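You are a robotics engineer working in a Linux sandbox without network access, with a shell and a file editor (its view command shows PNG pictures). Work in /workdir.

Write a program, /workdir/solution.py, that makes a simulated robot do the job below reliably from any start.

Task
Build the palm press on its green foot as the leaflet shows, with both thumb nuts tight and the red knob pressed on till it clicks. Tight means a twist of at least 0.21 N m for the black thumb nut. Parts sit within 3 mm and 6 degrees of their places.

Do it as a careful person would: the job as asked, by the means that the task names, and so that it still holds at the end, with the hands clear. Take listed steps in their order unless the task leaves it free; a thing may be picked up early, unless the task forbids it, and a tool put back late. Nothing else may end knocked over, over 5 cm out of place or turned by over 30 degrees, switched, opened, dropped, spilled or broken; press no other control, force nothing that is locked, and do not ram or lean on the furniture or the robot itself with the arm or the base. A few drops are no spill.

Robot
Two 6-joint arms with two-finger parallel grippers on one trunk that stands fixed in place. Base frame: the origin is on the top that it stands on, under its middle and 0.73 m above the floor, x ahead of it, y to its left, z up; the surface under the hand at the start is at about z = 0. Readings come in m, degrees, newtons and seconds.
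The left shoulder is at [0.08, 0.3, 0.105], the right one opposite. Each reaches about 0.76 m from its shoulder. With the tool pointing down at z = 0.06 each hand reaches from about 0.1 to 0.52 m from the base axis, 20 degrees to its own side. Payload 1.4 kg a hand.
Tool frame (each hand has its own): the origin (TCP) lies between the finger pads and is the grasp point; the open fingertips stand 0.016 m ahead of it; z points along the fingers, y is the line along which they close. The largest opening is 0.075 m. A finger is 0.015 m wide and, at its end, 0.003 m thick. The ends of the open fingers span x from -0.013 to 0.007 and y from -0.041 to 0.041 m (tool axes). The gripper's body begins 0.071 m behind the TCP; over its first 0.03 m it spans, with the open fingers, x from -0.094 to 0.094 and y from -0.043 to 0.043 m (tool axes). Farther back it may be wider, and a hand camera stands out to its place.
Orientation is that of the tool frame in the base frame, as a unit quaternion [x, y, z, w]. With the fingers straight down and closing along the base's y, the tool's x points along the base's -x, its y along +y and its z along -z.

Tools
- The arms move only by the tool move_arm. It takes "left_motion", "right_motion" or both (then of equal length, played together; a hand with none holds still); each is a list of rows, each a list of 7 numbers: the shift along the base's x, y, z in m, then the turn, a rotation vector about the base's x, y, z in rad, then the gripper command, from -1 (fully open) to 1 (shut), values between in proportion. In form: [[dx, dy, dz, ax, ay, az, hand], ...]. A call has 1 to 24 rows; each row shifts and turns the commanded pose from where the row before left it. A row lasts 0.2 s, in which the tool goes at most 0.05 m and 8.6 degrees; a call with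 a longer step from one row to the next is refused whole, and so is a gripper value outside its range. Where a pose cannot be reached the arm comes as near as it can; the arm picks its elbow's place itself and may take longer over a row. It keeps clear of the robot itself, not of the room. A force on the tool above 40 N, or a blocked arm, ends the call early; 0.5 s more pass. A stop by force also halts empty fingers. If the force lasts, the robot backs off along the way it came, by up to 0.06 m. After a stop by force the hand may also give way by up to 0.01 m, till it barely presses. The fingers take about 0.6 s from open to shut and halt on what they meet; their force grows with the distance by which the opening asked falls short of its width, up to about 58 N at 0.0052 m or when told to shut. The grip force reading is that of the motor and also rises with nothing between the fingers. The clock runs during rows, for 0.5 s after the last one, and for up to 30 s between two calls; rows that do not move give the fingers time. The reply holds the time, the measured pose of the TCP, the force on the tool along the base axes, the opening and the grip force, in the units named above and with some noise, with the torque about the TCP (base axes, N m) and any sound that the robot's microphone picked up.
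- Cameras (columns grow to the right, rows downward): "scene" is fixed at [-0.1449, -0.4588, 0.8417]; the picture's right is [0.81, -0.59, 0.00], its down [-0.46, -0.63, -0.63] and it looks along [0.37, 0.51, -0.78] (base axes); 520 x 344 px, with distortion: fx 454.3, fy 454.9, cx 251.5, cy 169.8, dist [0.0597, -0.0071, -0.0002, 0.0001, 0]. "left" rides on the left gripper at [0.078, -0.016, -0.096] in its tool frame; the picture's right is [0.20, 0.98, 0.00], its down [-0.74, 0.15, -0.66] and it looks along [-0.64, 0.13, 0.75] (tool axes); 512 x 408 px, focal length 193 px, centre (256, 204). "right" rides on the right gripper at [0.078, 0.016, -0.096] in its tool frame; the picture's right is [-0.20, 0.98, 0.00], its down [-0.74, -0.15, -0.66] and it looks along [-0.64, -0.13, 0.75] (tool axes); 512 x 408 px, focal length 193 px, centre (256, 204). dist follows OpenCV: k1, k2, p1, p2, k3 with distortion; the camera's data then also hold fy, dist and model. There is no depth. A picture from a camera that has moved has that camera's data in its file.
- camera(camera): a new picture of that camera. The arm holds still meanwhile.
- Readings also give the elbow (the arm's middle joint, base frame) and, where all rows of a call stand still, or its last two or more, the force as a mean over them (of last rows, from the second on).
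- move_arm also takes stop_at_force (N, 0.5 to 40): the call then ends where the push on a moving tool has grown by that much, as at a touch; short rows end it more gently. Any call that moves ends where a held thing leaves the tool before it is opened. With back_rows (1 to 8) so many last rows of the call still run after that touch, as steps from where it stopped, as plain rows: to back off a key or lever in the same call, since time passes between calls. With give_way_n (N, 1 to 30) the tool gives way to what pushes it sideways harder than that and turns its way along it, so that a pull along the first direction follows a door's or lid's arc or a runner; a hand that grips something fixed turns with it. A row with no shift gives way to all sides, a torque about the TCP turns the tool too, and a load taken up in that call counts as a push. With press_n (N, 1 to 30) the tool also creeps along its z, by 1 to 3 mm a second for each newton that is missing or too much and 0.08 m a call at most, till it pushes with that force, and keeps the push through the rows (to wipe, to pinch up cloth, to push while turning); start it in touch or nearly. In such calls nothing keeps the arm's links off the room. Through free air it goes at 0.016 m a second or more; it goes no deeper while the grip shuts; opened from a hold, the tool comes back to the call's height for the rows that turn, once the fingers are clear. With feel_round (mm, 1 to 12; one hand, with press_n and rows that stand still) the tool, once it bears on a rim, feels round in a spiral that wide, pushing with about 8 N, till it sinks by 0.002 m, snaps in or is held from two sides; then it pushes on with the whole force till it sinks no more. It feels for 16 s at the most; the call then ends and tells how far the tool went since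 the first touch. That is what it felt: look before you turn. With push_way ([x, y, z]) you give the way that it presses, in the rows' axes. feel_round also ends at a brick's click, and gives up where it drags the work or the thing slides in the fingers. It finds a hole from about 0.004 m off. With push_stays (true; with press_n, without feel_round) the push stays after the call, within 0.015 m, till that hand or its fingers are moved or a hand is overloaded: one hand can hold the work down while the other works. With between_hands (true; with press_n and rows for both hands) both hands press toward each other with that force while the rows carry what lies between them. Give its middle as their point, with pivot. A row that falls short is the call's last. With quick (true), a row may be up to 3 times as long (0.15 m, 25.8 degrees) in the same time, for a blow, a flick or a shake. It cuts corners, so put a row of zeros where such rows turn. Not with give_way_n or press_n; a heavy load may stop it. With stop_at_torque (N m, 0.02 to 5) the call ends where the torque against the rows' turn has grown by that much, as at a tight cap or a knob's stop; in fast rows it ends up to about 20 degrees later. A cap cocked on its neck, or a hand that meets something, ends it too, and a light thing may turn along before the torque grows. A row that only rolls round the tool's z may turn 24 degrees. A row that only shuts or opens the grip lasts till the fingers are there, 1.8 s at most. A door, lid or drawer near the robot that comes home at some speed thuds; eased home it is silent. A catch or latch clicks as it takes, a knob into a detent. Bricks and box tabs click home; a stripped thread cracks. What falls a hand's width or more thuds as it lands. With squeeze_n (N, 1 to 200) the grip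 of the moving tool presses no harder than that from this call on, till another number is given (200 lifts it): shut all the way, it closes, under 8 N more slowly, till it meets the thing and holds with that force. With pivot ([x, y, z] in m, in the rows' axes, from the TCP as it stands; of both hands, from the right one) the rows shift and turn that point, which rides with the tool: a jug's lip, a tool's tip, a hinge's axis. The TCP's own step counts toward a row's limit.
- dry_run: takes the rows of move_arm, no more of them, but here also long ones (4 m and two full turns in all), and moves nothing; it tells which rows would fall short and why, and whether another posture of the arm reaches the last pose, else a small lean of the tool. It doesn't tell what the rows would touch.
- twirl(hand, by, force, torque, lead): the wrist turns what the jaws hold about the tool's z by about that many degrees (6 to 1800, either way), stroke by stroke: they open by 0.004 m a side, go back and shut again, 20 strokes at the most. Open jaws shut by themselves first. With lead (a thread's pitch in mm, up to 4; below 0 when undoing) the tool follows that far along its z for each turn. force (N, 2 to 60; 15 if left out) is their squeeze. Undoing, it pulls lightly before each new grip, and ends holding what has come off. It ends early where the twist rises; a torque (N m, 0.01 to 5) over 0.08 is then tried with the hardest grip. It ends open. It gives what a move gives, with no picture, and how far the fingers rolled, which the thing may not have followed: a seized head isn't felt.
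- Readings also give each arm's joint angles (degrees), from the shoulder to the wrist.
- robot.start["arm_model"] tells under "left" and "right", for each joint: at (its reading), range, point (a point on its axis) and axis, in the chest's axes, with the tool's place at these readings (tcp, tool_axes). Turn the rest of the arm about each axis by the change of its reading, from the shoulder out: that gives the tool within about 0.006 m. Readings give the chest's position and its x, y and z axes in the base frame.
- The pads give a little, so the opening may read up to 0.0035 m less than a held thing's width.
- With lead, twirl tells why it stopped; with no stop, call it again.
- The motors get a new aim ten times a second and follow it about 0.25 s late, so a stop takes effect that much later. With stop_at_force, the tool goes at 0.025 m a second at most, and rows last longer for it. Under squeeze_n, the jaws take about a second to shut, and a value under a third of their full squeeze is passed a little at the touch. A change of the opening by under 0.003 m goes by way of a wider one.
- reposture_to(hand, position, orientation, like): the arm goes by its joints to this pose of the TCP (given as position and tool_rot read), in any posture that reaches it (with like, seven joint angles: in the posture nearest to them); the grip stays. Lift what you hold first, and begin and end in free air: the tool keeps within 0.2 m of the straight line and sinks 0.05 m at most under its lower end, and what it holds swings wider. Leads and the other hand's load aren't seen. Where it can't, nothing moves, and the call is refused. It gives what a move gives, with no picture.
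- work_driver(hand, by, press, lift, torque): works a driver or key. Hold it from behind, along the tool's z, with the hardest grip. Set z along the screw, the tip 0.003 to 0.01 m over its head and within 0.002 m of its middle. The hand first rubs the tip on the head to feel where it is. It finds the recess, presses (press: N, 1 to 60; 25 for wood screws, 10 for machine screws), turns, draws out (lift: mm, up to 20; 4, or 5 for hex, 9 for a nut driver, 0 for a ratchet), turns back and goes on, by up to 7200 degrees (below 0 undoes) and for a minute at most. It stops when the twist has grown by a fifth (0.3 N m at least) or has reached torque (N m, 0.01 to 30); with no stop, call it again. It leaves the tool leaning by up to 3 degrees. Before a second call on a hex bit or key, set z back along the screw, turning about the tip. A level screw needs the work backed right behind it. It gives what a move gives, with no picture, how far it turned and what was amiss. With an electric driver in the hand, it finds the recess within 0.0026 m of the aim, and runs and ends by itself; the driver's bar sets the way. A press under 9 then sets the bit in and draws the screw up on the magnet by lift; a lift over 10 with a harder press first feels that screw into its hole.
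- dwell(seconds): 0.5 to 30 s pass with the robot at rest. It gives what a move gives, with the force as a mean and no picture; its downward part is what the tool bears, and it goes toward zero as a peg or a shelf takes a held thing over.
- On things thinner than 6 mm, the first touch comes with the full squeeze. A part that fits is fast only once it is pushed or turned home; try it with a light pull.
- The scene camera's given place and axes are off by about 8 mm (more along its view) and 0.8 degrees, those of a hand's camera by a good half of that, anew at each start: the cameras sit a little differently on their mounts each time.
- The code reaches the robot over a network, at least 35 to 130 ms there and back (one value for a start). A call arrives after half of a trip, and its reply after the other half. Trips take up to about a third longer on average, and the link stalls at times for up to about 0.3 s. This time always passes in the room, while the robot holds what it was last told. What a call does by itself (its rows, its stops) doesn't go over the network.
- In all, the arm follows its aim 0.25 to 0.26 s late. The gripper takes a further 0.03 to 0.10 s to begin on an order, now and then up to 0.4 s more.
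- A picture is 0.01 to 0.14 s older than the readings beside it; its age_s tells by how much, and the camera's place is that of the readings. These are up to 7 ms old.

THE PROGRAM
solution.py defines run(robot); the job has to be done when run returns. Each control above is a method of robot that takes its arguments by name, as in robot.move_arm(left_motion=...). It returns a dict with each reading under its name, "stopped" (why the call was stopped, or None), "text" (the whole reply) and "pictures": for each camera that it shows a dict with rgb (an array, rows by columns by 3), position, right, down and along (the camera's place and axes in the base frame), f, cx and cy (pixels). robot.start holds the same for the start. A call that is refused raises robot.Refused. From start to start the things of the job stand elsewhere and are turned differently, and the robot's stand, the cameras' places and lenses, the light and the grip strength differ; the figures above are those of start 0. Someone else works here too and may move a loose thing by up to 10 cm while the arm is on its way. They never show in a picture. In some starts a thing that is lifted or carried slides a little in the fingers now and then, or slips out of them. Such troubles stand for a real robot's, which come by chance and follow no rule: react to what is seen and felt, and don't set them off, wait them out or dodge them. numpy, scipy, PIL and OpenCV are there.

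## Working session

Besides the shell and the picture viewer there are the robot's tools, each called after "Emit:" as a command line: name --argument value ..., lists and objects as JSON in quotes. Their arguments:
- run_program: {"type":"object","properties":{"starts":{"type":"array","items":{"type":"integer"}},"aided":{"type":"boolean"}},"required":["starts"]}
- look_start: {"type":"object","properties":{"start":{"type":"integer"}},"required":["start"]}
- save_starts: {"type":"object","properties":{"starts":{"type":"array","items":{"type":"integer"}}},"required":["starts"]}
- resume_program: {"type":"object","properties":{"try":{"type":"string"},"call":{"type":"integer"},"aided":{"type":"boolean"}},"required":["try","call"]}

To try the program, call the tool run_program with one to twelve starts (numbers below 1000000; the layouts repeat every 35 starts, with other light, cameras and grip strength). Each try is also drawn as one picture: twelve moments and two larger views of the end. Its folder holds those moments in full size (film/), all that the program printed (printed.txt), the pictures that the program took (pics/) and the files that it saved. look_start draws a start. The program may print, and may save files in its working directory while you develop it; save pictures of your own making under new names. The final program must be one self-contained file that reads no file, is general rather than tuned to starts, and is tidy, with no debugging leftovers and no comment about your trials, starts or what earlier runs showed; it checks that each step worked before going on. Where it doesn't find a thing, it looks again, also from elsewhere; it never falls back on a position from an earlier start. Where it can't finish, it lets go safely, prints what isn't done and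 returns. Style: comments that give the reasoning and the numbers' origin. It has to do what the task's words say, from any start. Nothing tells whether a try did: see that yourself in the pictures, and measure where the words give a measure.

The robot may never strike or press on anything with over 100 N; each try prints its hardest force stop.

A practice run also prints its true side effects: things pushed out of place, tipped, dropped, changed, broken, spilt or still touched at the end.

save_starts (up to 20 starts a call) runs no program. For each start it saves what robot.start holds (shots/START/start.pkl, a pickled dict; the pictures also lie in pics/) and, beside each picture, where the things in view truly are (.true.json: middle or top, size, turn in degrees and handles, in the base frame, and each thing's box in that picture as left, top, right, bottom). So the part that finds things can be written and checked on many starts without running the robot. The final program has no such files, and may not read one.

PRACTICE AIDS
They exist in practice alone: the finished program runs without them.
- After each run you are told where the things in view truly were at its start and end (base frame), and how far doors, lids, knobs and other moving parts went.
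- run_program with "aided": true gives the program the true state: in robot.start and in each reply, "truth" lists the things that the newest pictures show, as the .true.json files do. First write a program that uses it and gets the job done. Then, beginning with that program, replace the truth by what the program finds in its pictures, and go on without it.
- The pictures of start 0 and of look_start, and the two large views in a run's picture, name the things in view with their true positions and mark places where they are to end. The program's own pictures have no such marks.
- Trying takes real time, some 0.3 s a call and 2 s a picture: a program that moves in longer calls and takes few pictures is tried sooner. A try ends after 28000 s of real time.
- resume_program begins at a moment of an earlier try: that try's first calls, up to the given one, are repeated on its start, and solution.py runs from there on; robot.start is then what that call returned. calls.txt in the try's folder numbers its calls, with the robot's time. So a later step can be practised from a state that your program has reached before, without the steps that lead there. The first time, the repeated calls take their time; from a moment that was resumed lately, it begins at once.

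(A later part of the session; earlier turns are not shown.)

Emit:
run_program --starts '[5,9,10,12,16,20,21,22,23,25,27,31]' --aided true

```text
start 5: the program ran to its end; ended at 1064 s after 623 calls; force stops 0; side effects: none; picture: runs/019_start5/film.png
truly, at the start (base frame, m): brass nest die middle [0.137, 0.132, 0.01], turned 138.0 degrees; spacer sleeve middle [0.333, 0.016, 0.038], turned 108.0 degrees; green press bridge middle [0.235, -0.317, 0.012], turned 109.0 degrees; return spring middle [0.264, -0.078, 0.008], turned -83.0 degrees; steel ram middle [0.088, -0.023, 0.051], turned 20.0 degrees; black thumb nut middle [0.166, 0.058, 0.008], turned -41.0 degrees; red palm knob middle [0.248, -0.15, 0.016], turned 45.0 degrees; big plunger middle [0.337, 0.383, 0.016], turned -60.0 degrees; big plunger middle [0.299, 0.383, 0.016], turned -130.0 degrees; short steel spring coils middle [0.337, 0.427, 0.016], slid to 0.0 (shut 0.0, open 0.007); short steel spring middle [0.337, 0.427, 0.009], turned 90.0 degrees; ram holder middle [0.33, -0.155, 0.019], turned -90.0 degrees; big plunger middle [0.261, 0.383, 0.016], turned 160.0 degrees; short steel spring coils middle [0.299, 0.427, 0.016], slid to 0.0 (shut 0.0, open 0.007); spring and plunger holder middle [0.28, 0.405, 0.006], turned -90.0 degrees; short steel spring middle [0.299, 0.427, 0.009], turned 90.0 degrees
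truly, at the end (base frame, m): brass nest die middle [0.23, 0.06, 0.02], turned 29.0 degrees; spacer sleeve middle [0.23, 0.009, 0.056], turned 125.0 degrees; green press bridge middle [0.23, 0.059, 0.105], turned -90.0 degrees; return spring middle [0.254, -0.238, 0.008], turned -119.0 degrees; steel ram middle [0.088, -0.023, 0.051], turned 20.0 degrees; black thumb nut middle [0.23, 0.01, 0.116], turned 173.0 degrees; black thumb nut middle [0.23, 0.11, 0.116], turned -131.0 degrees; red palm knob middle [0.248, -0.15, 0.016], turned 45.0 degrees; return spring coils middle [0.254, -0.238, 0.023], slid to 0.0 (shut 0.0, open 0.014); ram holder middle [0.33, -0.155, 0.019], turned -90.0 degrees; big plunger middle [0.299, 0.383, 0.016], turned -130.0 degrees; big plunger middle [0.337, 0.383, 0.016], turned -60.0 degrees; big plunger middle [0.261, 0.383, 0.016], turned 160.0 degrees; short steel spring coils middle [0.299, 0.427, 0.016], slid to 0.0 (shut 0.0, open 0.007); big plunger middle [0.223, 0.383, 0.016], turned 90.0 degrees; short steel spring coils middle [0.261, 0.427, 0.016], slid to 0.0 (shut 0.0, open 0.007)
truly, parts that move: short steel spring coils slides from 0 (shut) to 7 (open) mm: 0 at the start, 0 to 0 on the way, 0 at the end; return spring coils slides from 0 (shut) to 14 (open) mm: 0 at the start, 0 to 0.1 on the way, 0 at the end
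left arm: stopped in row 3 (left hand): the held thing left the tool; the commanded pose is now the measured one
the spring sticks above its seat
the spring has not stayed where it was put
right arm: stopped in row 12 (right hand): the arm was blocked (forearm on something outside); the commanded pose is now the measured one
right arm: stopped in row 5 (right hand): the arm was blocked; the commanded pose is now the measured one
right arm: stopped in row 12 (right hand): the arm was blocked (forearm on something outside); the commanded pose is now the measured one
right arm: stopped in row 4 (right hand): the arm was blocked; the commanded pose is now the measured one
right arm: stopped in row 5 (right hand): the arm was blocked; the commanded pose is now the measured one
right arm: stopped in row 12 (right hand): the arm was blocked (forearm on something outside); the commanded pose is now the measured one
Traceback (most recent call last):
  File "solution.py", line 1891, in run
    try: _run(_Rec(robot))
         ~~~~^^^^^^^^^^^^^
  File "solution.py", line 1834, in run
    job.fit(kind, x)
    ~~~~~~~^^^^^^^^^
  File "solution.py", line 1822, in fit
    self.persist(self.bring, kind, seat)
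    ~~~~~~~~~~~~^^^^^^^^^^^^^^^^^^^^^^^^
  File "solution.py", line 1797, in persist
    raise Failed("too many mishaps")
sol_dev.Failed: too many mishaps

start 9: the program ran to its end; ended at 347 s after 237 calls; force stops 0; side effects: none; picture: runs/019_start9/film.png
truly, at the start (base frame, m): brass nest die middle [0.209, 0.186, 0.01], turned -65.0 degrees; spacer sleeve middle [0.304, 0.156, 0.038], turned 137.0 degrees; spacer sleeve middle [0.255, 0.271, 0.038], turned -145.0 degrees; green press bridge middle [0.069, 0.146, 0.012], turned -88.0 degrees; return spring middle [0.165, -0.119, 0.008], turned 40.0 degrees; steel ram middle [0.307, 0.11, 0.051], turned 0.0 degrees; black thumb nut middle [0.248, -0.096, 0.008], turned -116.0 degrees; black thumb nut middle [0.2, 0.283, 0.008], turned 47.0 degrees; red palm knob middle [0.127, 0.017, 0.016], turned 85.0 degrees; big plunger middle [0.337, 0.383, 0.016], turned -60.0 degrees; big plunger middle [0.299, 0.383, 0.016], turned -130.0 degrees; short steel spring coils middle [0.337, 0.427, 0.016], slid to 0.0 (shut 0.0, open 0.007); short steel spring middle [0.337, 0.427, 0.009], turned 90.0 degrees; ram holder middle [0.33, -0.155, 0.019], turned -90.0 degrees; short steel spring coils middle [0.299, 0.427, 0.016], slid to 0.0 (shut 0.0, open 0.007); spring and plunger holder middle [0.28, 0.405, 0.006], turned -90.0 degrees
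truly, at the end (base frame, m): brass nest die middle [0.23, 0.061, 0.02], turned -76.0 degrees; spacer sleeve middle [0.23, 0.009, 0.056], turned 106.0 degrees; spacer sleeve middle [0.23, 0.109, 0.056], turned 134.0 degrees; green press bridge middle [0.069, 0.146, 0.012], turned -88.0 degrees; return spring middle [0.165, -0.119, 0.008], turned 40.0 degrees; steel ram middle [0.307, 0.11, 0.051], turned 0.0 degrees; black thumb nut middle [0.248, -0.096, 0.008], turned -116.0 degrees; red palm knob middle [0.127, 0.017, 0.016], turned 85.0 degrees; return spring coils middle [0.165, -0.119, 0.023], slid to 0.0 (shut 0.0, open 0.014); ram holder middle [0.33, -0.155, 0.019], turned -90.0 degrees; spring and plunger holder middle [0.28, 0.405, 0.006], turned -90.0 degrees; big plunger middle [0.337, 0.383, 0.016], turned -60.0 degrees
truly, parts that move: short steel spring coils slides from 0 (shut) to 7 (open) mm: 0 at the start, 0 to 0 on the way, 0 at the end; return spring coils slides from 0 (shut) to 14 (open) mm: 0 at the start, 0 to 0 on the way, 0 at the end
the left arm would meet the robot at the bridge
the left arm has no clear way
the left arm would meet the robot at the bridge
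the left arm would meet the robot at the bridge
the left arm has no clear way
the left arm has no clear way
the left arm has no clear way
the left arm has no clear way
Traceback (most recent call last):
  File "solution.py", line 1891, in run
    try: _run(_Rec(robot))
         ~~~~^^^^^^^^^^^^^
  File "solution.py", line 1834, in run
    job.fit(kind, x)
    ~~~~~~~^^^^^^^^^
  File "solution.py", line 1822, in fit
    self.persist(self.bring, kind, seat)
    ~~~~~~~~~~~~^^^^^^^^^^^^^^^^^^^^^^^^
  File "solution.py", line 1797, in persist
    raise Failed("too many mishaps")
sol_dev.Failed: too many mishaps

start 10: the program ran to its end; ended at 959 s after 535 calls; force stops 0; side effects: none; picture: runs/019_start10/film.png
truly, at the start (base frame, m): brass nest die middle [0.273, -0.046, 0.01], turned -39.0 degrees; spacer sleeve middle [0.186, 0.145, 0.038], turned -132.0 degrees; spacer sleeve middle [0.241, 0.299, 0.038], turned 149.0 degrees; green press bridge middle [0.228, 0.223, 0.012], turned -10.0 degrees; steel ram middle [0.389, 0.066, 0.051], turned -84.0 degrees; black thumb nut middle [0.182, -0.02, 0.008], turned -144.0 degrees; black thumb nut middle [0.26, -0.139, 0.008], turned 48.0 degrees; red palm knob middle [0.344, -0.259, 0.016], turned -173.0 degrees; big plunger middle [0.387, 0.383, 0.016], turned -60.0 degrees; big plunger middle [0.349, 0.383, 0.016], turned -130.0 degrees; big plunger middle [0.311, 0.383, 0.016], turned 160.0 degrees; short steel spring coils middle [0.387, 0.427, 0.016], slid to 0.0 (shut 0.0, open 0.007); spring and plunger holder middle [0.33, 0.405, 0.006], turned -90.0 degrees; short steel spring coils middle [0.349, 0.427, 0.016], slid to 0.0 (shut 0.0, open 0.007); ram holder middle [0.38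, -0.155, 0.019], turned -90.0 degrees; short steel spring middle [0.349, 0.427, 0.009], turned 90.0 degrees
truly, at the end (base frame, m): brass nest die middle [0.28, 0.06, 0.02], turned 103.0 degrees; spacer sleeve middle [0.28, 0.009, 0.056], turned -151.0 degrees; spacer sleeve middle [0.28, 0.11, 0.056], turned 150.0 degrees; green press bridge middle [0.279, 0.06, 0.105], turned -90.0 degrees; return spring middle [0.279, 0.06, 0.116], turned -155.0 degrees; steel ram middle [0.28, 0.061, 0.106], turned -93.0 degrees; black thumb nut middle [0.28, 0.01, 0.116], turned -150.0 degrees; black thumb nut middle [0.28, 0.11, 0.116], turned 41.0 degrees; red palm knob middle [0.28, 0.061, 0.162], turned -131.0 degrees; big plunger middle [0.311, 0.383, 0.016], turned 160.0 degrees; big plunger middle [0.349, 0.383, 0.016], turned -130.0 degrees; big plunger middle [0.273, 0.383, 0.016], turned 90.0 degrees; big plunger middle [0.387, 0.383, 0.016], turned -60.0 degrees; spring and plunger holder middle [0.33, 0.405, 0.006], turned -90.0 degrees; return spring coils middle [0.279, 0.06, 0.13], slid to 0.0012 (shut 0.0, open 0.014); ram holder middle [0.38, -0.155, 0.019], turned -90.0 degrees
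truly, parts that move: short steel spring coils slides from 0 (shut) to 7 (open) mm: 0 at the start, 0 to 0 on the way, 0 at the end; return spring coils slides from 0 (shut) to 14 (open) mm: 0 at the start, 0 to 3.7 on the way, 1.2 at the end

start 12: the program ran to its end; ended at 982 s after 585 calls; force stops 0; side effects: none; picture: runs/019_start12/film.png
truly, at the start (base frame, m): brass nest die middle [0.403, 0.065, 0.01], turned 72.0 degrees; spacer sleeve middle [0.363, -0.129, 0.038], turned 124.0 degrees; spacer sleeve middle [0.279, 0.18, 0.038], turned 45.0 degrees; green press bridge middle [0.174, -0.31, 0.012], turned 118.0 degrees; return spring middle [0.425, -0.313, 0.008], turned 178.0 degrees; steel ram middle [0.162, -0.064, 0.051], turned -140.0 degrees; black thumb nut middle [0.257, 0.111, 0.008], turned -167.0 degrees; black thumb nut middle [0.331, -0.176, 0.008], turned -89.0 degrees; red palm knob middle [0.363, -0.033, 0.016], turned 36.0 degrees; big plunger middle [0.387, 0.283, 0.016], turned -60.0 degrees; short steel spring coils middle [0.387, 0.327, 0.016], slid to 0.0 (shut 0.0, open 0.007); return spring coils middle [0.425, -0.313, 0.023], slid to 0.0 (shut 0.0, open 0.014); big plunger middle [0.349, 0.283, 0.016], turned -130.0 degrees; short steel spring middle [0.387, 0.327, 0.009], turned 90.0 degrees; ram holder middle [0.38, -0.255, 0.019], turned -90.0 degrees; short steel spring coils middle [0.349, 0.327, 0.016], slid to 0.0 (shut 0.0, open 0.007)
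truly, at the end (base frame, m): brass nest die middle [0.279, -0.04, 0.02], turned 122.0 degrees; spacer sleeve middle [0.28, -0.09, 0.056], turned 144.0 degrees; spacer sleeve middle [0.28, 0.01, 0.056], turned 19.0 degrees; green press bridge middle [0.28, -0.039, 0.105], turned -90.0 degrees; return spring middle [0.279, -0.04, 0.116], turned -101.0 degrees; steel ram middle [0.28, -0.04, 0.106], turned -161.0 degrees; black thumb nut middle [0.28, 0.01, 0.116], turned 167.0 degrees; black thumb nut middle [0.28, -0.09, 0.116], turned -94.0 degrees; red palm knob middle [0.28, -0.04, 0.162], turned 75.0 degrees; big plunger middle [0.273, 0.283, 0.016], turned 90.0 degrees; ram holder middle [0.38, -0.255, 0.019], turned -90.0 degrees; big plunger middle [0.387, 0.283, 0.016], turned -60.0 degrees; spring and plunger holder middle [0.33, 0.305, 0.006], turned -90.0 degrees; return spring coils middle [0.279, -0.04, 0.13], slid to 0.0012 (shut 0.0, open 0.014); set of cord locks leaflet middle [0.544, 0.5, 0.133], turned -90.0 degrees
truly, parts that move: short steel spring coils slides from 0 (shut) to 7 (open) mm: 0 at the start, 0 to 0 on the way, 0 at the end; return spring coils slides from 0 (shut) to 14 (open) mm: 0 at the start, 0 to 2.9 on the way, 1.2 at the end

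start 16: the program ran to its end; ended at 288 s after 203 calls; force stops 1, the hardest at 40 N; side effects: pp sleeve0 is still touched; picture: runs/019_start16/film.png
truly, at the start (base frame, m): brass nest die middle [0.32, 0.162, 0.01], turned -15.0 degrees; spacer sleeve middle [0.327, 0.268, 0.038], turned -55.0 degrees; spacer sleeve middle [0.17, -0.056, 0.038], turned 78.0 degrees; green press bridge middle [0.295, -0.294, 0.012], turned 26.0 degrees; steel ram middle [0.204, -0.142, 0.051], turned 67.0 degrees; black thumb nut middle [0.084, 0.005, 0.008], turned -113.0 degrees; black thumb nut middle [0.165, 0.165, 0.008], turned -94.0 degrees; red palm knob middle [0.024, -0.103, 0.016], turned -77.0 degrees; big plunger middle [0.337, 0.333, 0.016], turned -60.0 degrees; ram holder middle [0.33, -0.205, 0.019], turned -90.0 degrees; short steel spring coils middle [0.337, 0.377, 0.016], slid to 0.0 (shut 0.0, open 0.007); big plunger middle [0.299, 0.333, 0.016], turned -130.0 degrees; short steel spring middle [0.337, 0.377, 0.009], turned 90.0 degrees; short steel spring coils middle [0.299, 0.377, 0.016], slid to 0.0 (shut 0.0, open 0.007); short steel spring middle [0.299, 0.377, 0.009], turned 90.0 degrees; big plunger middle [0.261, 0.333, 0.016], turned 160.0 degrees
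truly, at the end (base frame, m): brass nest die middle [0.23, 0.01, 0.02], turned 64.0 degrees; spacer sleeve middle [0.34, -0.115, 0.038], turned -142.0 degrees; spacer sleeve middle [0.23, -0.04, 0.056], turned 88.0 degrees; green press bridge middle [0.295, -0.294, 0.012], turned 26.0 degrees; return spring middle [0.147, -0.2, 0.008], turned 149.0 degrees; steel ram middle [0.204, -0.142, 0.051], turned 67.0 degrees; black thumb nut middle [0.084, 0.005, 0.008], turned -113.0 degrees; black thumb nut middle [0.165, 0.165, 0.008], turned -94.0 degrees; red palm knob middle [0.024, -0.103, 0.016], turned -77.0 degrees; ram holder middle [0.33, -0.205, 0.019], turned -90.0 degrees; palm press leaflet middle [0.509, 0.0, 0.133], turned -85.0 degrees; return spring coils middle [0.147, -0.2, 0.023], slid to 0.0 (shut 0.0, open 0.014)
truly, parts that move: short steel spring coils slides from 0 (shut) to 7 (open) mm: 0 at the start, 0 to 0 on the way, 0 at the end; return spring coils slides from 0 (shut) to 14 (open) mm: 0 at the start, 0 to 0 on the way, 0 at the end
the left hand does not get where it is sent
the sleeve is not seen in the fingers
the sleeve is not seen in the fingers
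the sleeve is not seen in the fingers
the sleeve is not seen in the fingers
left arm: stopped in row 12 (left hand): the force on the tool passed its limit at 40 N (the readings are from after the stop); the commanded pose is now the measured one
the sleeve is not seen in the fingers
the sleeve is not seen in the fingers
Traceback (most recent call last):
  File "solution.py", line 1891, in run
    try: _run(_Rec(robot))
         ~~~~^^^^^^^^^^^^^
  File "solution.py", line 1834, in run
    job.fit(kind, x)
    ~~~~~~~^^^^^^^^^
  File "solution.py", line 1822, in fit
    self.persist(self.bring, kind, seat)
    ~~~~~~~~~~~~^^^^^^^^^^^^^^^^^^^^^^^^
  File "solution.py", line 1797, in persist
    raise Failed("too many mishaps")
sol_dev.Failed: too many mishaps

start 20: the program ran to its end; ended at 326 s after 213 calls; force stops 0; side effects: none; picture: runs/019_start20/film.png
truly, at the start (base frame, m): brass nest die middle [0.411, 0.13, 0.01], turned 86.0 degrees; spacer sleeve middle [0.365, 0.023, 0.038], turned -138.0 degrees; spacer sleeve middle [0.143, 0.034, 0.038], turned 154.0 degrees; green press bridge middle [0.166, -0.107, 0.012], turned -150.0 degrees; return spring middle [0.192, 0.202, 0.008], turned 156.0 degrees; steel ram middle [0.424, -0.043, 0.051], turned -113.0 degrees; black thumb nut middle [0.213, 0.002, 0.008], turned 95.0 degrees; black thumb nut middle [0.364, 0.222, 0.008], turned -18.0 degrees; red palm knob middle [0.244, -0.276, 0.016], turned 89.0 degrees; big plunger middle [0.387, 0.383, 0.016], turned -60.0 degrees; big plunger middle [0.349, 0.383, 0.016], turned -130.0 degrees; big plunger middle [0.311, 0.383, 0.016], turned 160.0 degrees; short steel spring coils middle [0.387, 0.427, 0.016], slid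 to 0.0 (shut 0.0, open 0.007); spring and plunger holder middle [0.33, 0.405, 0.006], turned -90.0 degrees; short steel spring middle [0.387, 0.427, 0.009], turned 90.0 degrees; short steel spring coils middle [0.349, 0.427, 0.016], slid to 0.0 (shut 0.0, open 0.007)
truly, at the end (base frame, m): brass nest die middle [0.273, 0.23, 0.01], turned -30.0 degrees; spacer sleeve middle [0.365, 0.023, 0.038], turned -138.0 degrees; spacer sleeve middle [0.14, -0.024, 0.038], turned 149.0 degrees; green press bridge middle [0.166, -0.107, 0.012], turned -150.0 degrees; return spring middle [0.192, 0.202, 0.008], turned 156.0 degrees; steel ram middle [0.424, -0.043, 0.051], turned -113.0 degrees; black thumb nut middle [0.229, -0.165, 0.008], turned 20.0 degrees; black thumb nut middle [0.364, 0.222, 0.008], turned -18.0 degrees; red palm knob middle [0.244, -0.276, 0.016], turned 89.0 degrees; return spring coils middle [0.192, 0.202, 0.023], slid to 0.0 (shut 0.0, open 0.014); big plunger middle [0.273, 0.383, 0.016], turned 90.0 degrees; big plunger middle [0.311, 0.383, 0.016], turned 160.0 degrees; big plunger middle [0.349, 0.383, 0.016], turned -130.0 degrees; big plunger middle [0.387, 0.383, 0.016], turned -60.0 degrees; spring and plunger holder middle [0.33, 0.405, 0.006], turned -90.0 degrees; short steel spring coils middle [0.273, 0.427, 0.016], slid to 0.0 (shut 0.0, open 0.007)
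truly, parts that move: short steel spring coils slides from 0 (shut) to 7 (open) mm: 0 at the start, 0 to 0 on the way, 0 at the end; return spring coils slides from 0 (shut) to 14 (open) mm: 0 at the start, 0 to 0 on the way, 0 at the end
the die sticks above its seat
the die has not stayed where it was put
the left arm has no clear way
the left arm has no clear way
the left arm has no clear way
the left arm has no clear way
Traceback (most recent call last):
  File "solution.py", line 1891, in run
    try: _run(_Rec(robot))
         ~~~~^^^^^^^^^^^^^
  File "solution.py", line 1834, in run
    job.fit(kind, x)
    ~~~~~~~^^^^^^^^^
  File "solution.py", line 1822, in fit
    self.persist(self.bring, kind, seat)
    ~~~~~~~~~~~~^^^^^^^^^^^^^^^^^^^^^^^^
  File "solution.py", line 1797, in persist
    raise Failed("too many mishaps")
sol_dev.Failed: too many mishaps

start 21: the program ran to its end; ended at 961 s after 561 calls; force stops 0; side effects: none; picture: runs/019_start21/film.png
truly, at the start (base frame, m): brass nest die middle [0.25, 0.134, 0.01], turned 88.0 degrees; spacer sleeve middle [0.339, 0.097, 0.038], turned -29.0 degrees; spacer sleeve middle [0.41, 0.093, 0.038], turned -169.0 degrees; green press bridge middle [0.11, -0.131, 0.012], turned 139.0 degrees; return spring middle [0.337, -0.07, 0.008], turned 18.0 degrees; steel ram middle [0.417, -0.319, 0.051], turned -165.0 degrees; black thumb nut middle [0.34, -0.02, 0.008], turned 176.0 degrees; black thumb nut middle [0.367, -0.168, 0.008], turned -116.0 degrees; red palm knob middle [0.292, -0.223, 0.016], turned -43.0 degrees; big plunger middle [0.387, 0.283, 0.016], turned -60.0 degrees; short steel spring coils middle [0.387, 0.327, 0.016], slid to 0.0 (shut 0.0, open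 0.007); big plunger middle [0.349, 0.283, 0.016], turned -130.0 degrees; short steel spring middle [0.387, 0.327, 0.009], turned 90.0 degrees; ram holder middle [0.38, -0.255, 0.019], turned -90.0 degrees; short steel spring coils middle [0.349, 0.327, 0.016], slid to 0.0 (shut 0.0, open 0.007); short steel spring middle [0.349, 0.327, 0.009], turned 90.0 degrees
truly, at the end (base frame, m): brass nest die middle [0.28, -0.04, 0.02], turned -74.0 degrees; spacer sleeve middle [0.28, -0.091, 0.055], turned -11.0 degrees; spacer sleeve middle [0.281, 0.01, 0.055], turned 169.0 degrees; green press bridge middle [0.279, -0.04, 0.105], turned 90.0 degrees; return spring middle [0.279, -0.041, 0.116], turned 173.0 degrees; steel ram middle [0.28, -0.041, 0.106], turned -117.0 degrees; black thumb nut middle [0.28, -0.09, 0.116], turned 86.0 degrees; black thumb nut middle [0.28, 0.01, 0.116], turned -115.0 degrees; red palm knob middle [0.28, -0.041, 0.162], turned -14.0 degrees; short steel spring coils middle [0.311, 0.327, 0.016], slid to 0.0 (shut 0.0, open 0.007); short steel spring coils middle [0.273, 0.327, 0.016], slid to 0.0 (shut 0.0, open 0.007); short steel spring coils middle [0.349, 0.327, 0.016], slid to 0.0 (shut 0.0, open 0.007); big plunger middle [0.311, 0.283, 0.016], turned 160.0 degrees; ram holder middle [0.38, -0.255, 0.019], turned -90.0 degrees; big plunger middle [0.273, 0.283, 0.016], turned 90.0 degrees; big plunger middle [0.349, 0.283, 0.016], turned -130.0 degrees
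truly, parts that move: short steel spring coils slides from 0 (shut) to 7 (open) mm: 0 at the start, 0 to 0 on the way, 0 at the end; return spring coils slides from 0 (shut) to 14 (open) mm: 0 at the start, 0 to 2.3 on the way, 1.2 at the end

start 22: the program ran to its end; ended at 1483 s after 816 calls; force stops 0; side effects: none; picture: runs/019_start22/film.png
truly, at the start (base frame, m): brass nest die middle [0.276, 0.213, 0.01], turned -162.0 degrees; spacer sleeve middle [0.203, 0.021, 0.038], turned 53.0 degrees; spacer sleeve middle [0.441, 0.198, 0.038], turned -45.0 degrees; green press bridge middle [0.338, 0.251, 0.012], turned -84.0 degrees; return spring middle [0.198, 0.067, 0.008], turned 94.0 degrees; steel ram middle [0.332, 0.14, 0.051], turned 93.0 degrees; black thumb nut middle [0.444, 0.33, 0.008], turned -141.0 degrees; black thumb nut middle [0.317, 0.01, 0.008], turned 77.0 degrees; red palm knob middle [0.268, -0.106, 0.016], turned -41.0 degrees; big plunger middle [0.387, 0.433, 0.016], turned -60.0 degrees; big plunger middle [0.349, 0.433, 0.016], turned -130.0 degrees; big plunger middle [0.311, 0.433, 0.016], turned 160.0 degrees; spring and plunger holder middle [0.33, 0.455, 0.006], turned -90.0 degrees; short steel spring coils middle [0.387, 0.477, 0.016], slid to 0.0 (shut 0.0, open 0.007); big plunger middle [0.273, 0.433, 0.016], turned 90.0 degrees; short steel spring coils middle [0.349, 0.477, 0.016], slid to 0.0 (shut 0.0, open 0.007)
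truly, at the end (base frame, m): brass nest die middle [0.28, 0.11, 0.02], turned -93.0 degrees; spacer sleeve middle [0.28, 0.06, 0.056], turned 62.0 degrees; spacer sleeve middle [0.28, 0.16, 0.056], turned -54.0 degrees; green press bridge middle [0.28, 0.11, 0.105], turned -90.0 degrees; return spring middle [0.198, 0.067, 0.008], turned 94.0 degrees; steel ram middle [0.332, 0.14, 0.051], turned 93.0 degrees; black thumb nut middle [0.28, 0.06, 0.116], turned 143.0 degrees; black thumb nut middle [0.01, 0.151, 0.008], turned 88.0 degrees; red palm knob middle [0.268, -0.106, 0.016], turned -41.0 degrees; return spring coils middle [0.198, 0.067, 0.023], slid to 0.0 (shut 0.0, open 0.014); big plunger middle [0.273, 0.433, 0.016], turned 90.0 degrees; big plunger middle [0.311, 0.433, 0.016], turned 160.0 degrees; ram holder middle [0.38, -0.105, 0.019], turned -90.0 degrees; big plunger middle [0.349, 0.433, 0.016], turned -130.0 degrees; spring and plunger holder middle [0.33, 0.455, 0.006], turned -90.0 degrees
truly, parts that move: short steel spring coils slides from 0 (shut) to 7 (open) mm: 0 at the start, 0 to 0 on the way, 0 at the end; return spring coils slides from 0 (shut) to 14 (open) mm: 0 at the start, 0 to 0 on the way, 0 at the end
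the nut is no longer where it was
the left arm has no clear way
the left arm has no clear way
the left arm has no clear way
the left arm has no clear way
the left arm has no clear way
left arm: out of reach
the left arm would meet the robot at the nut
Traceback (most recent call last):
  File "solution.py", line 1891, in run
    try: _run(_Rec(robot))
         ~~~~^^^^^^^^^^^^^
  File "solution.py", line 1834, in run
    job.fit(kind, x)
    ~~~~~~~^^^^^^^^^
  File "solution.py", line 1822, in fit
    self.persist(self.bring, kind, seat)
    ~~~~~~~~~~~~^^^^^^^^^^^^^^^^^^^^^^^^
  File "solution.py", line 1797, in persist
    raise Failed("too many mishaps")
sol_dev.Failed: too many mishaps

start 23: the program ran to its end; ended at 1878 s after 1031 calls; force stops 0; side effects: none; picture: runs/019_start23/film.png
truly, at the start (base frame, m): brass nest die middle [0.358, -0.358, 0.01], turned -64.0 degrees; spacer sleeve middle [0.308, -0.308, 0.038], turned 27.0 degrees; spacer sleeve middle [0.203, -0.162, 0.038], turned -106.0 degrees; green press bridge middle [0.159, -0.441, 0.012], turned 145.0 degrees; steel ram middle [0.292, -0.447, 0.051], turned -153.0 degrees; black thumb nut middle [0.363, -0.177, 0.008], turned 33.0 degrees; black thumb nut middle [0.072, -0.143, 0.008], turned 55.0 degrees; set of cord locks leaflet middle [0.497, 0.251, 0.133], turned -91.0 degrees; palm press leaflet middle [0.528, -0.236, 0.133], turned -81.0 degrees; red barrel tray middle [0.265, 0.445, 0.006], turned -90.0 degrees; ram holder middle [0.33, -0.505, 0.019], turned -90.0 degrees; short steel spring coils middle [0.337, 0.077, 0.016], slid to 0.0 (shut 0.0, open 0.007); short steel spring middle [0.337, 0.077, 0.009], turned 90.0 degrees; big plunger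 middle [0.337, 0.033, 0.016], turned -60.0 degrees; spring and plunger holder middle [0.28, 0.055, 0.006], turned -90.0 degrees; big plunger middle [0.299, 0.033, 0.016], turned -130.0 degrees
truly, at the end (base frame, m): brass nest die middle [0.23, -0.29, 0.02], turned -16.0 degrees; spacer sleeve middle [0.23, -0.34, 0.056], turned 55.0 degrees; spacer sleeve middle [0.23, -0.24, 0.055], turned -108.0 degrees; green press bridge middle [0.23, -0.29, 0.105], turned -90.0 degrees; return spring middle [0.09, -0.275, 0.011], turned -97.0 degrees; steel ram middle [0.292, -0.447, 0.051], turned -153.0 degrees; black thumb nut middle [0.23, -0.34, 0.116], turned -6.0 degrees; black thumb nut middle [0.23, -0.24, 0.116], turned 15.0 degrees; red palm knob middle [0.262, -0.634, 0.016], turned -5.0 degrees; return spring coils middle [0.105, -0.277, 0.011], slid to 0.0 (shut 0.0, open 0.014); ram holder middle [0.33, -0.505, 0.019], turned -90.0 degrees; set of cord locks leaflet middle [0.497, 0.251, 0.133], turned -91.0 degrees; palm press leaflet middle [0.528, -0.236, 0.133], turned -81.0 degrees
truly, parts that move: short steel spring coils slides from 0 (shut) to 7 (open) mm: 0 at the start, 0 to 0 on the way, 0 at the end; return spring coils slides from 0 (shut) to 14 (open) mm: 0 at the start, 0 to 0.1 on the way, 0 at the end
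the bridge is not seen in the fingers
the bridge has slipped out of the fingers
right arm: stopped in row 8 (right hand): the held thing left the tool; the commanded pose is now the measured one
the bridge has slipped out of the fingers
right arm: stopped in row 6 (right hand): the held thing left the tool; the commanded pose is now the measured one
right arm: stopped in row 11 (right hand): the held thing left the tool; the commanded pose is now the measured one
right arm: stopped in row 17 (right hand): the held thing left the tool; the commanded pose is now the measured one
the spring is no longer where it was
the right arm has no clear way
the right arm has no clear way
the spring is no longer where it was
the spring has not stayed where it was put
the right arm has no clear way
the right arm has no clear way
the right arm has no clear way
Traceback (most recent call last):
  File "solution.py", line 1891, in run
    try: _run(_Rec(robot))
         ~~~~^^^^^^^^^^^^^
  File "solution.py", line 1834, in run
    job.fit(kind, x)
    ~~~~~~~^^^^^^^^^
  File "solution.py", line 1822, in fit
    self.persist(self.bring, kind, seat)
    ~~~~~~~~~~~~^^^^^^^^^^^^^^^^^^^^^^^^
  File "solution.py", line 1797, in persist
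    raise Failed("too many mishaps")
sol_dev.Failed: too many mishaps

start 25: the program ran to its end; ended at 2935 s after 1630 calls; force stops 0; side effects: none; picture: runs/019_start25/film.png
truly, at the start (base frame, m): brass nest die middle [0.489, 0.376, 0.01], turned 54.0 degrees; spacer sleeve middle [0.127, 0.219, 0.038], turned -85.0 degrees; spacer sleeve middle [0.295, 0.336, 0.038], turned -108.0 degrees; green press bridge middle [0.16, 0.02, 0.012], turned -14.0 degrees; return spring middle [0.41, 0.282, 0.008], turned -76.0 degrees; steel ram middle [0.159, 0.17, 0.051], turned -36.0 degrees; black thumb nut middle [0.355, 0.382, 0.008], turned 84.0 degrees; black thumb nut middle [0.147, 0.355, 0.008], turned 158.0 degrees; red palm knob middle [0.292, -0.193, 0.016], turned -156.0 degrees; return spring coils middle [0.41, 0.282, 0.023], slid to 0.0 (shut 0.0, open 0.014); big plunger middle [0.387, 0.483, 0.016], turned -60.0 degrees; big plunger middle [0.349, 0.483, 0.016], turned -130.0 degrees; big plunger middle [0.311, 0.483, 0.016], turned 160.0 degrees; big plunger middle [0.273, 0.483, 0.016], turned 90.0 degrees; spring and plunger holder middle [0.33, 0.505, 0.006], turned -90.0 degrees; short steel spring coils middle [0.387, 0.527, 0.016], slid to 0.0 (shut 0.0, open 0.007)
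truly, at the end (base frame, m): brass nest die middle [0.279, 0.16, 0.02], turned -65.0 degrees; spacer sleeve middle [0.28, 0.21, 0.056], turned -144.0 degrees; spacer sleeve middle [0.28, 0.111, 0.056], turned -173.0 degrees; green press bridge middle [0.28, 0.16, 0.105], turned -90.0 degrees; return spring middle [0.41, 0.282, 0.008], turned -76.0 degrees; steel ram middle [0.159, 0.17, 0.051], turned -36.0 degrees; black thumb nut middle [0.05, 0.35, 0.008], turned 157.0 degrees; red palm knob middle [0.292, -0.193, 0.016], turned -156.0 degrees; ram holder middle [0.38, -0.055, 0.019], turned -90.0 degrees; return spring coils middle [0.41, 0.282, 0.023], slid to 0.0 (shut 0.0, open 0.014); big plunger middle [0.311, 0.483, 0.016], turned 160.0 degrees; big plunger middle [0.273, 0.483, 0.016], turned 90.0 degrees; big plunger middle [0.349, 0.483, 0.016], turned -130.0 degrees; big plunger middle [0.387, 0.483, 0.016], turned -60.0 degrees; palm press leaflet middle [0.578, 0.111, 0.133], turned -80.0 degrees; short steel spring coils middle [0.311, 0.527, 0.016], slid to 0.0 (shut 0.0, open 0.007)
truly, parts that move: return spring coils slides from 0 (shut) to 14 (open) mm: 0 at the start, 0 to 0 on the way, 0 at the end; short steel spring coils slides from 0 (shut) to 7 (open) mm: 0 at the start, 0 to 0 on the way, 0 at the end
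the left hand does not get where it is sent
the sleeve has not stayed where it was put
right arm: out of reach
the right hand does not get where it is sent
the nut is no longer where it was
not found
not found
not found
not found
not found
not found
not found
Traceback (most recent call last):
  File "solution.py", line 1891, in run
    try: _run(_Rec(robot))
         ~~~~^^^^^^^^^^^^^
  File "solution.py", line 1834, in run
    job.fit(kind, x)
    ~~~~~~~^^^^^^^^^
  File "solution.py", line 1822, in fit
    self.persist(self.bring, kind, seat)
    ~~~~~~~~~~~~^^^^^^^^^^^^^^^^^^^^^^^^
  File "solution.py", line 1797, in persist
    raise Failed("too many mishaps")
sol_dev.Failed: too many mishaps

start 27: the program ran to its end; ended at 1007 s after 601 calls; force stops 1, the hardest at 40 N; side effects: none; picture: runs/019_start27/film.png
truly, at the start (base frame, m): brass nest die middle [0.305, 0.005, 0.01], turned 117.0 degrees; spacer sleeve middle [0.218, 0.247, 0.038], turned 152.0 degrees; spacer sleeve middle [0.336, 0.166, 0.038], turned -77.0 degrees; green press bridge middle [0.086, -0.029, 0.012], turned -97.0 degrees; black thumb nut middle [0.307, 0.267, 0.008], turned -84.0 degrees; red palm knob middle [0.429, 0.123, 0.016], turned 129.0 degrees; palm press leaflet middle [0.59, 0.215, 0.133], turned -87.0 degrees; big plunger middle [0.387, 0.483, 0.016], turned -60.0 degrees; big plunger middle [0.349, 0.483, 0.016], turned -130.0 degrees; big plunger middle [0.311, 0.483, 0.016], turned 160.0 degrees; spring and plunger holder middle [0.33, 0.505, 0.006], turned -90.0 degrees; short steel spring coils middle [0.387, 0.527, 0.016], slid to 0.0 (shut 0.0, open 0.007); short steel spring coils middle [0.349, 0.527, 0.016], slid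 to 0.0 (shut 0.0, open 0.007); short steel spring middle [0.349, 0.527, 0.009], turned 90.0 degrees; ram holder middle [0.38, -0.055, 0.019], turned -90.0 degrees; set of cord locks leaflet middle [0.544, 0.7, 0.133], turned -90.0 degrees
truly, at the end (base frame, m): brass nest die middle [0.28, 0.16, 0.02], turned 148.0 degrees; spacer sleeve middle [0.279, 0.21, 0.055], turned 103.0 degrees; spacer sleeve middle [0.28, 0.11, 0.056], turned -85.0 degrees; green press bridge middle [0.28, 0.16, 0.105], turned -90.0 degrees; return spring middle [0.279, 0.16, 0.116], turned -108.0 degrees; steel ram middle [0.28, 0.16, 0.106], turned -90.0 degrees; black thumb nut middle [0.28, 0.11, 0.116], turned -149.0 degrees; black thumb nut middle [0.28, 0.21, 0.116], turned -114.0 degrees; red palm knob middle [0.28, 0.16, 0.162], turned -173.0 degrees; return spring coils middle [0.279, 0.16, 0.13], slid to 0.0012 (shut 0.0, open 0.014); spring and plunger holder middle [0.33, 0.505, 0.006], turned -90.0 degrees; palm press leaflet middle [0.59, 0.215, 0.133], turned -87.0 degrees
truly, parts that move: short steel spring coils slides from 0 (shut) to 7 (open) mm: 0 at the start, 0 to 0 on the way, 0 at the end; return spring coils slides from 0 (shut) to 14 (open) mm: 0 at the start, 0 to 14 on the way, 1.2 at the end
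left arm: stopped in row 6 (left hand): the held thing left the tool; the commanded pose is now the measured one
left arm: stopped in row 4 (left hand): the held thing left the tool; the commanded pose is now the measured one
left arm: stopped in row 2 (left hand): the force on the tool passed its limit at 40 N (the readings are from after the stop); the commanded pose is now the measured one
the knob has not stayed where it was put

start 31: the program ran to its end; ended at 682 s after 408 calls; force stops 0; side effects: none; picture: runs/019_start31/film.png
truly, at the start (base frame, m): brass nest die middle [0.403, 0.097, 0.01], turned -122.0 degrees; spacer sleeve middle [0.351, 0.3, 0.038], turned 161.0 degrees; spacer sleeve middle [0.421, 0.171, 0.038], turned -98.0 degrees; green press bridge middle [0.177, -0.015, 0.012], turned 142.0 degrees; return spring middle [0.405, -0.134, 0.008], turned 6.0 degrees; steel ram middle [0.339, 0.014, 0.051], turned 94.0 degrees; black thumb nut middle [0.177, 0.149, 0.008], turned -56.0 degrees; black thumb nut middle [0.167, 0.26, 0.008], turned -5.0 degrees; red palm knob middle [0.195, -0.132, 0.016], turned 158.0 degrees; return spring coils middle [0.405, -0.134, 0.023], slid to 0.0 (shut 0.0, open 0.014); big plunger middle [0.387, 0.483, 0.016], turned -60.0 degrees; big plunger middle [0.349, 0.483, 0.016], turned -130.0 degrees; big plunger middle [0.311, 0.483, 0.016], turned 160.0 degrees; big plunger middle [0.273, 0.483, 0.016], turned 90.0 degrees; spring and plunger holder middle [0.33, 0.505, 0.006], turned -90.0 degrees; short steel spring coils middle [0.387, 0.527, 0.016], slid to 0.0 (shut 0.0, open 0.007)
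truly, at the end (base frame, m): brass nest die middle [0.403, 0.097, 0.01], turned -122.0 degrees; spacer sleeve middle [0.351, 0.3, 0.038], turned 161.0 degrees; spacer sleeve middle [0.421, 0.171, 0.038], turned -98.0 degrees; green press bridge middle [0.177, -0.015, 0.012], turned 142.0 degrees; return spring middle [0.405, -0.134, 0.008], turned 6.0 degrees; steel ram middle [0.339, 0.014, 0.051], turned 94.0 degrees; black thumb nut middle [0.177, 0.149, 0.008], turned -56.0 degrees; black thumb nut middle [0.167, 0.26, 0.008], turned -5.0 degrees; red palm knob middle [0.195, -0.132, 0.016], turned 158.0 degrees; return spring coils middle [0.405, -0.134, 0.023], slid to 0.0 (shut 0.0, open 0.014); ram holder middle [0.38, -0.055, 0.019], turned -90.0 degrees; big plunger middle [0.311, 0.483, 0.016], turned 160.0 degrees; big plunger middle [0.273, 0.483, 0.016], turned 90.0 degrees; big plunger middle [0.349, 0.483, 0.016], turned -130.0 degrees; palm press leaflet middle [0.568, 0.061, 0.133], turned -87.0 degrees; big plunger middle [0.387, 0.483, 0.016], turned -60.0 degrees
truly, parts that move: return spring coils slides from 0 (shut) to 14 (open) mm: 0 at the start, 0 to 0 on the way, 0 at the end; short steel spring coils slides from 0 (shut) to 7 (open) mm: 0 at the start, 0 to 0 on the way, 0 at the end
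right arm: stopped in row 13 (right hand): the arm was blocked (forearm on something outside); the commanded pose is now the measured one
right arm: stopped in row 14 (right hand): the arm was blocked (forearm on something outside); the commanded pose is now the measured one
right arm: stopped in row 13 (right hand): the arm was blocked (forearm on something outside); the commanded pose is now the measured one
right arm: stopped in row 14 (right hand): the arm was blocked (forearm on something outside); the commanded pose is now the measured one
left arm: out of reach
right arm: stopped in row 13 (right hand): the arm was blocked (forearm on something outside); the commanded pose is now the measured one
right arm: stopped in row 13 (right hand): the arm was blocked (forearm on something outside); the commanded pose is now the measured one
right arm: stopped in row 13 (right hand): the arm was blocked (forearm on something outside); the commanded pose is now the measured one
Traceback (most recent call last):
  File "solution.py", line 1891, in run
    try: _run(_Rec(robot))
         ~~~~^^^^^^^^^^^^^
  File "solution.py", line 1834, in run
    job.fit(kind, x)
    ~~~~~~~^^^^^^^^^
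  File "solution.py", line 1822, in fit
    self.persist(self.bring, kind, seat)
    ~~~~~~~~~~~~^^^^^^^^^^^^^^^^^^^^^^^^
  File "solution.py", line 1797, in persist
    raise Failed("too many mishaps")
sol_dev.Failed: too many mishaps
```

```bash
cd /workdir; cat tx.py; grep -n -B7 -A1 TROUBLE runs/019_start5/notes.txt | cut -c1-230 | head -90
```

```text
import pickle,sys
L=pickle.load(open('runs/%s/log.pkl'%sys.argv[1],'rb'))
for i in map(int,sys.argv[2:]):
    n,k,r=L[i]
    arm=[a for a in ('left','right') if a+'_motion' in k]
    print(i,n,' | '.join(l for l in (r if isinstance(r,str) else r['text']).split('\n') if not l.startswith(('left_','right_','chest','clock')) and 'joints allow' not in l or arm and l.startswith((arm[0]+'_pos',arm[0]+'_wrist',arm[0]+'_joint')))[:520])
196-[414 728s] turned 3.125 [0.06, 0.06] 28.600 12.600 [-1.923 -0.665  0.493]
197-[421 747s] turned 3.750 [0.06, 0.04] 29.100 14.300 [-1.2   -0.446  0.696]
198-[428 766s] turned 4.375 [0.05, 0.04] 28.600 12.900 [-1.166 -0.162  1.835]
199-[435 785s] turned 5.000 [0.07, 0.06] 29.100 13.600 [-1.297 -0.452  1.924]
200-[442 804s] turned 5.625 [0.05, 0.03] 28.900 13.500 [-1.721 -0.607  1.727]
201-[449 823s] turned 6.250 [0.06, 0.14] 29.400 15.500 [1.327 0.882 2.643]
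202-[456 840s] REPLY move_arm {'stopped': 'stopped in row 3 (left hand): the held thing left the tool; the commanded pose is now the measured one'}
203:[456 840s] TROUBLE left arm: stopped in row 3 (left hand): the held thing left the tool; the commanded pose is now the measured one
204-[459 844s] CK trouble
--
278-[549 979s] tap spring 6 [-0.375 -0.843  4.991] 8.000 [0.2, 0.4, 0.5]
279-[550 980s] home spring 0 [-0.31  -0.365  4.754] [-0.1, 2.5, 2.8]
280-[551 980s] held spring [ 0.   0.  -0.1  0.  -0.1  0. ] [0.5  0.39 0.34 0.21 0.41 0.5  0.45] [([0.228, 0.054, 0.125], 0)]
281-[552 981s] home spring 4 [-0.809 -0.184  4.316] [-0.7, 0.9, 11.1]
282-[553 981s] held spring [ 0.1  0.  -0.  -0.  -0.2  0. ] [0.5  0.39 0.36 0.19 0.44 0.5  0.45] [([0.228, 0.054, 0.124], 0)]
283-[554 983s] home spring 8 [ 0.328 -0.592  3.962] [-1.2, -2.9, 9.6]
284-[555 983s] held spring [ 0.  -0.  -0.  -0.  -0.1 -0. ] [0.48 0.38 0.34 0.19 0.45 0.48 0.45] [([0.228, 0.054, 0.124], 0)]
285:[555 983s] TROUBLE the spring sticks above its seat
286-[557 985s] CK trouble
287-[558 985s] travel right [ 0.265 -0.232  0.041] safety 1.000 17 0.175 False
288-[560 990s] held spring [ 0.2  0.  -0.1  0.  -0.3  0. ] [0.48 0.47 0.27 0.17 0.27 0.37 0.41] [([0.26, -0.236, 0.025], 12)]
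289-[566 997s] measure spring [ 1.5 -0.5  0.3  0.2 -0.  -0.9] 0.184 [([0.254, -0.238, 0.008], 0)]
290:[566 997s] TROUBLE the spring has not stayed where it was put
291-[568 999s] CK trouble
292-[570 1000s] travel right [ 0.273 -0.256  0.14 ] safety 1.000 16 0.165 False
293-[573 1005s] travel right [ 0.273 -0.35   0.19 ] safety 1.000 11 0.165 False
294-[574 1008s] REPLY move_arm {'stopped': 'stopped in row 12 (right hand): the arm was blocked (forearm on something outside); the commanded pose is now the measured one'}
295:[574 1008s] TROUBLE right arm: stopped in row 12 (right hand): the arm was blocked (forearm on something outside); the commanded pose is now the measured one
296-[576 1010s] CK trouble
297-[578 1011s] travel right [ 0.273 -0.256  0.14 ] safety 1.000 12 0.165 False
298-[581 1015s] travel right [ 0.273 -0.35   0.19 ] safety 1.000 11 0.165 False
299-[584 1018s] travel right [ 0.241 -0.154  0.14 ] safety 1.000 32 0.165 False
300-[585 1020s] REPLY move_arm {'stopped': 'stopped in row 5 (right hand): the arm was blocked; the commanded pose is now the measured one'}
301:[585 1020s] TROUBLE right arm: stopped in row 5 (right hand): the arm was blocked; the commanded pose is now the measured one
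302-[587 1022s] CK trouble
303-[589 1023s] travel right [ 0.273 -0.256  0.14 ] safety 1.000 10 0.165 False
304-[592 1027s] travel right [ 0.273 -0.35   0.19 ] safety 1.000 11 0.165 False
305-[593 1030s] REPLY move_arm {'stopped': 'stopped in row 12 (right hand): the arm was blocked (forearm on something outside); the commanded pose is now the measured one'}
306:[593 1030s] TROUBLE right arm: stopped in row 12 (right hand): the arm was blocked (forearm on something outside); the commanded pose is now the measured one
307-[595 1032s] CK trouble
308-[597 1033s] travel right [ 0.273 -0.256  0.14 ] safety 1.000 11 0.165 False
309-[600 1037s] travel right [ 0.273 -0.35   0.19 ] safety 1.000 11 0.165 False
310-[603 1040s] travel right [ 0.241 -0.154  0.14 ] safety 1.000 32 0.165 False
311-[604 1042s] REPLY move_arm {'stopped': 'stopped in row 4 (right hand): the arm was blocked; the commanded pose is now the measured one'}
312:[604 1042s] TROUBLE right arm: stopped in row 4 (right hand): the arm was blocked; the commanded pose is now the measured one
313-[606 1044s] CK trouble
314-[608 1045s] travel right [ 0.273 -0.256  0.14 ] safety 1.000 11 0.165 False
315-[611 1049s] travel right [ 0.273 -0.35   0.19 ] safety 1.000 11 0.165 False
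316-[614 1052s] travel right [ 0.241 -0.154  0.14 ] safety 1.000 32 0.165 False
317-[615 1054s] REPLY move_arm {'stopped': 'stopped in row 5 (right hand): the arm was blocked; the commanded pose is now the measured one'}
318:[615 1054s] TROUBLE right arm: stopped in row 5 (right hand): the arm was blocked; the commanded pose is now the measured one
319-[617 1056s] CK trouble
320-[619 1057s] travel right [ 0.273 -0.256  0.14 ] safety 1.000 11 0.165 False
321-[622 1061s] travel right [ 0.273 -0.35   0.19 ] safety 1.000 11 0.165 False
322-[623 1064s] REPLY move_arm {'stopped': 'stopped in row 12 (right hand): the arm was blocked (forearm on something outside); the commanded pose is now the measured one'}
323:[623 1064s] TROUBLE right arm: stopped in row 12 (right hand): the arm was blocked (forearm on something outside); the commanded pose is now the measured one
324-[623 1064s] Traceback (most recent call last): |   File "solution.py", line 1891, in run |     try: _run(_Rec(robot)) |          ~~~~^^^^^^^^^^^^^ |   File "solution.py", line 1834, in run |     job.fit(kind, x) |     ~~~~~~~^
```

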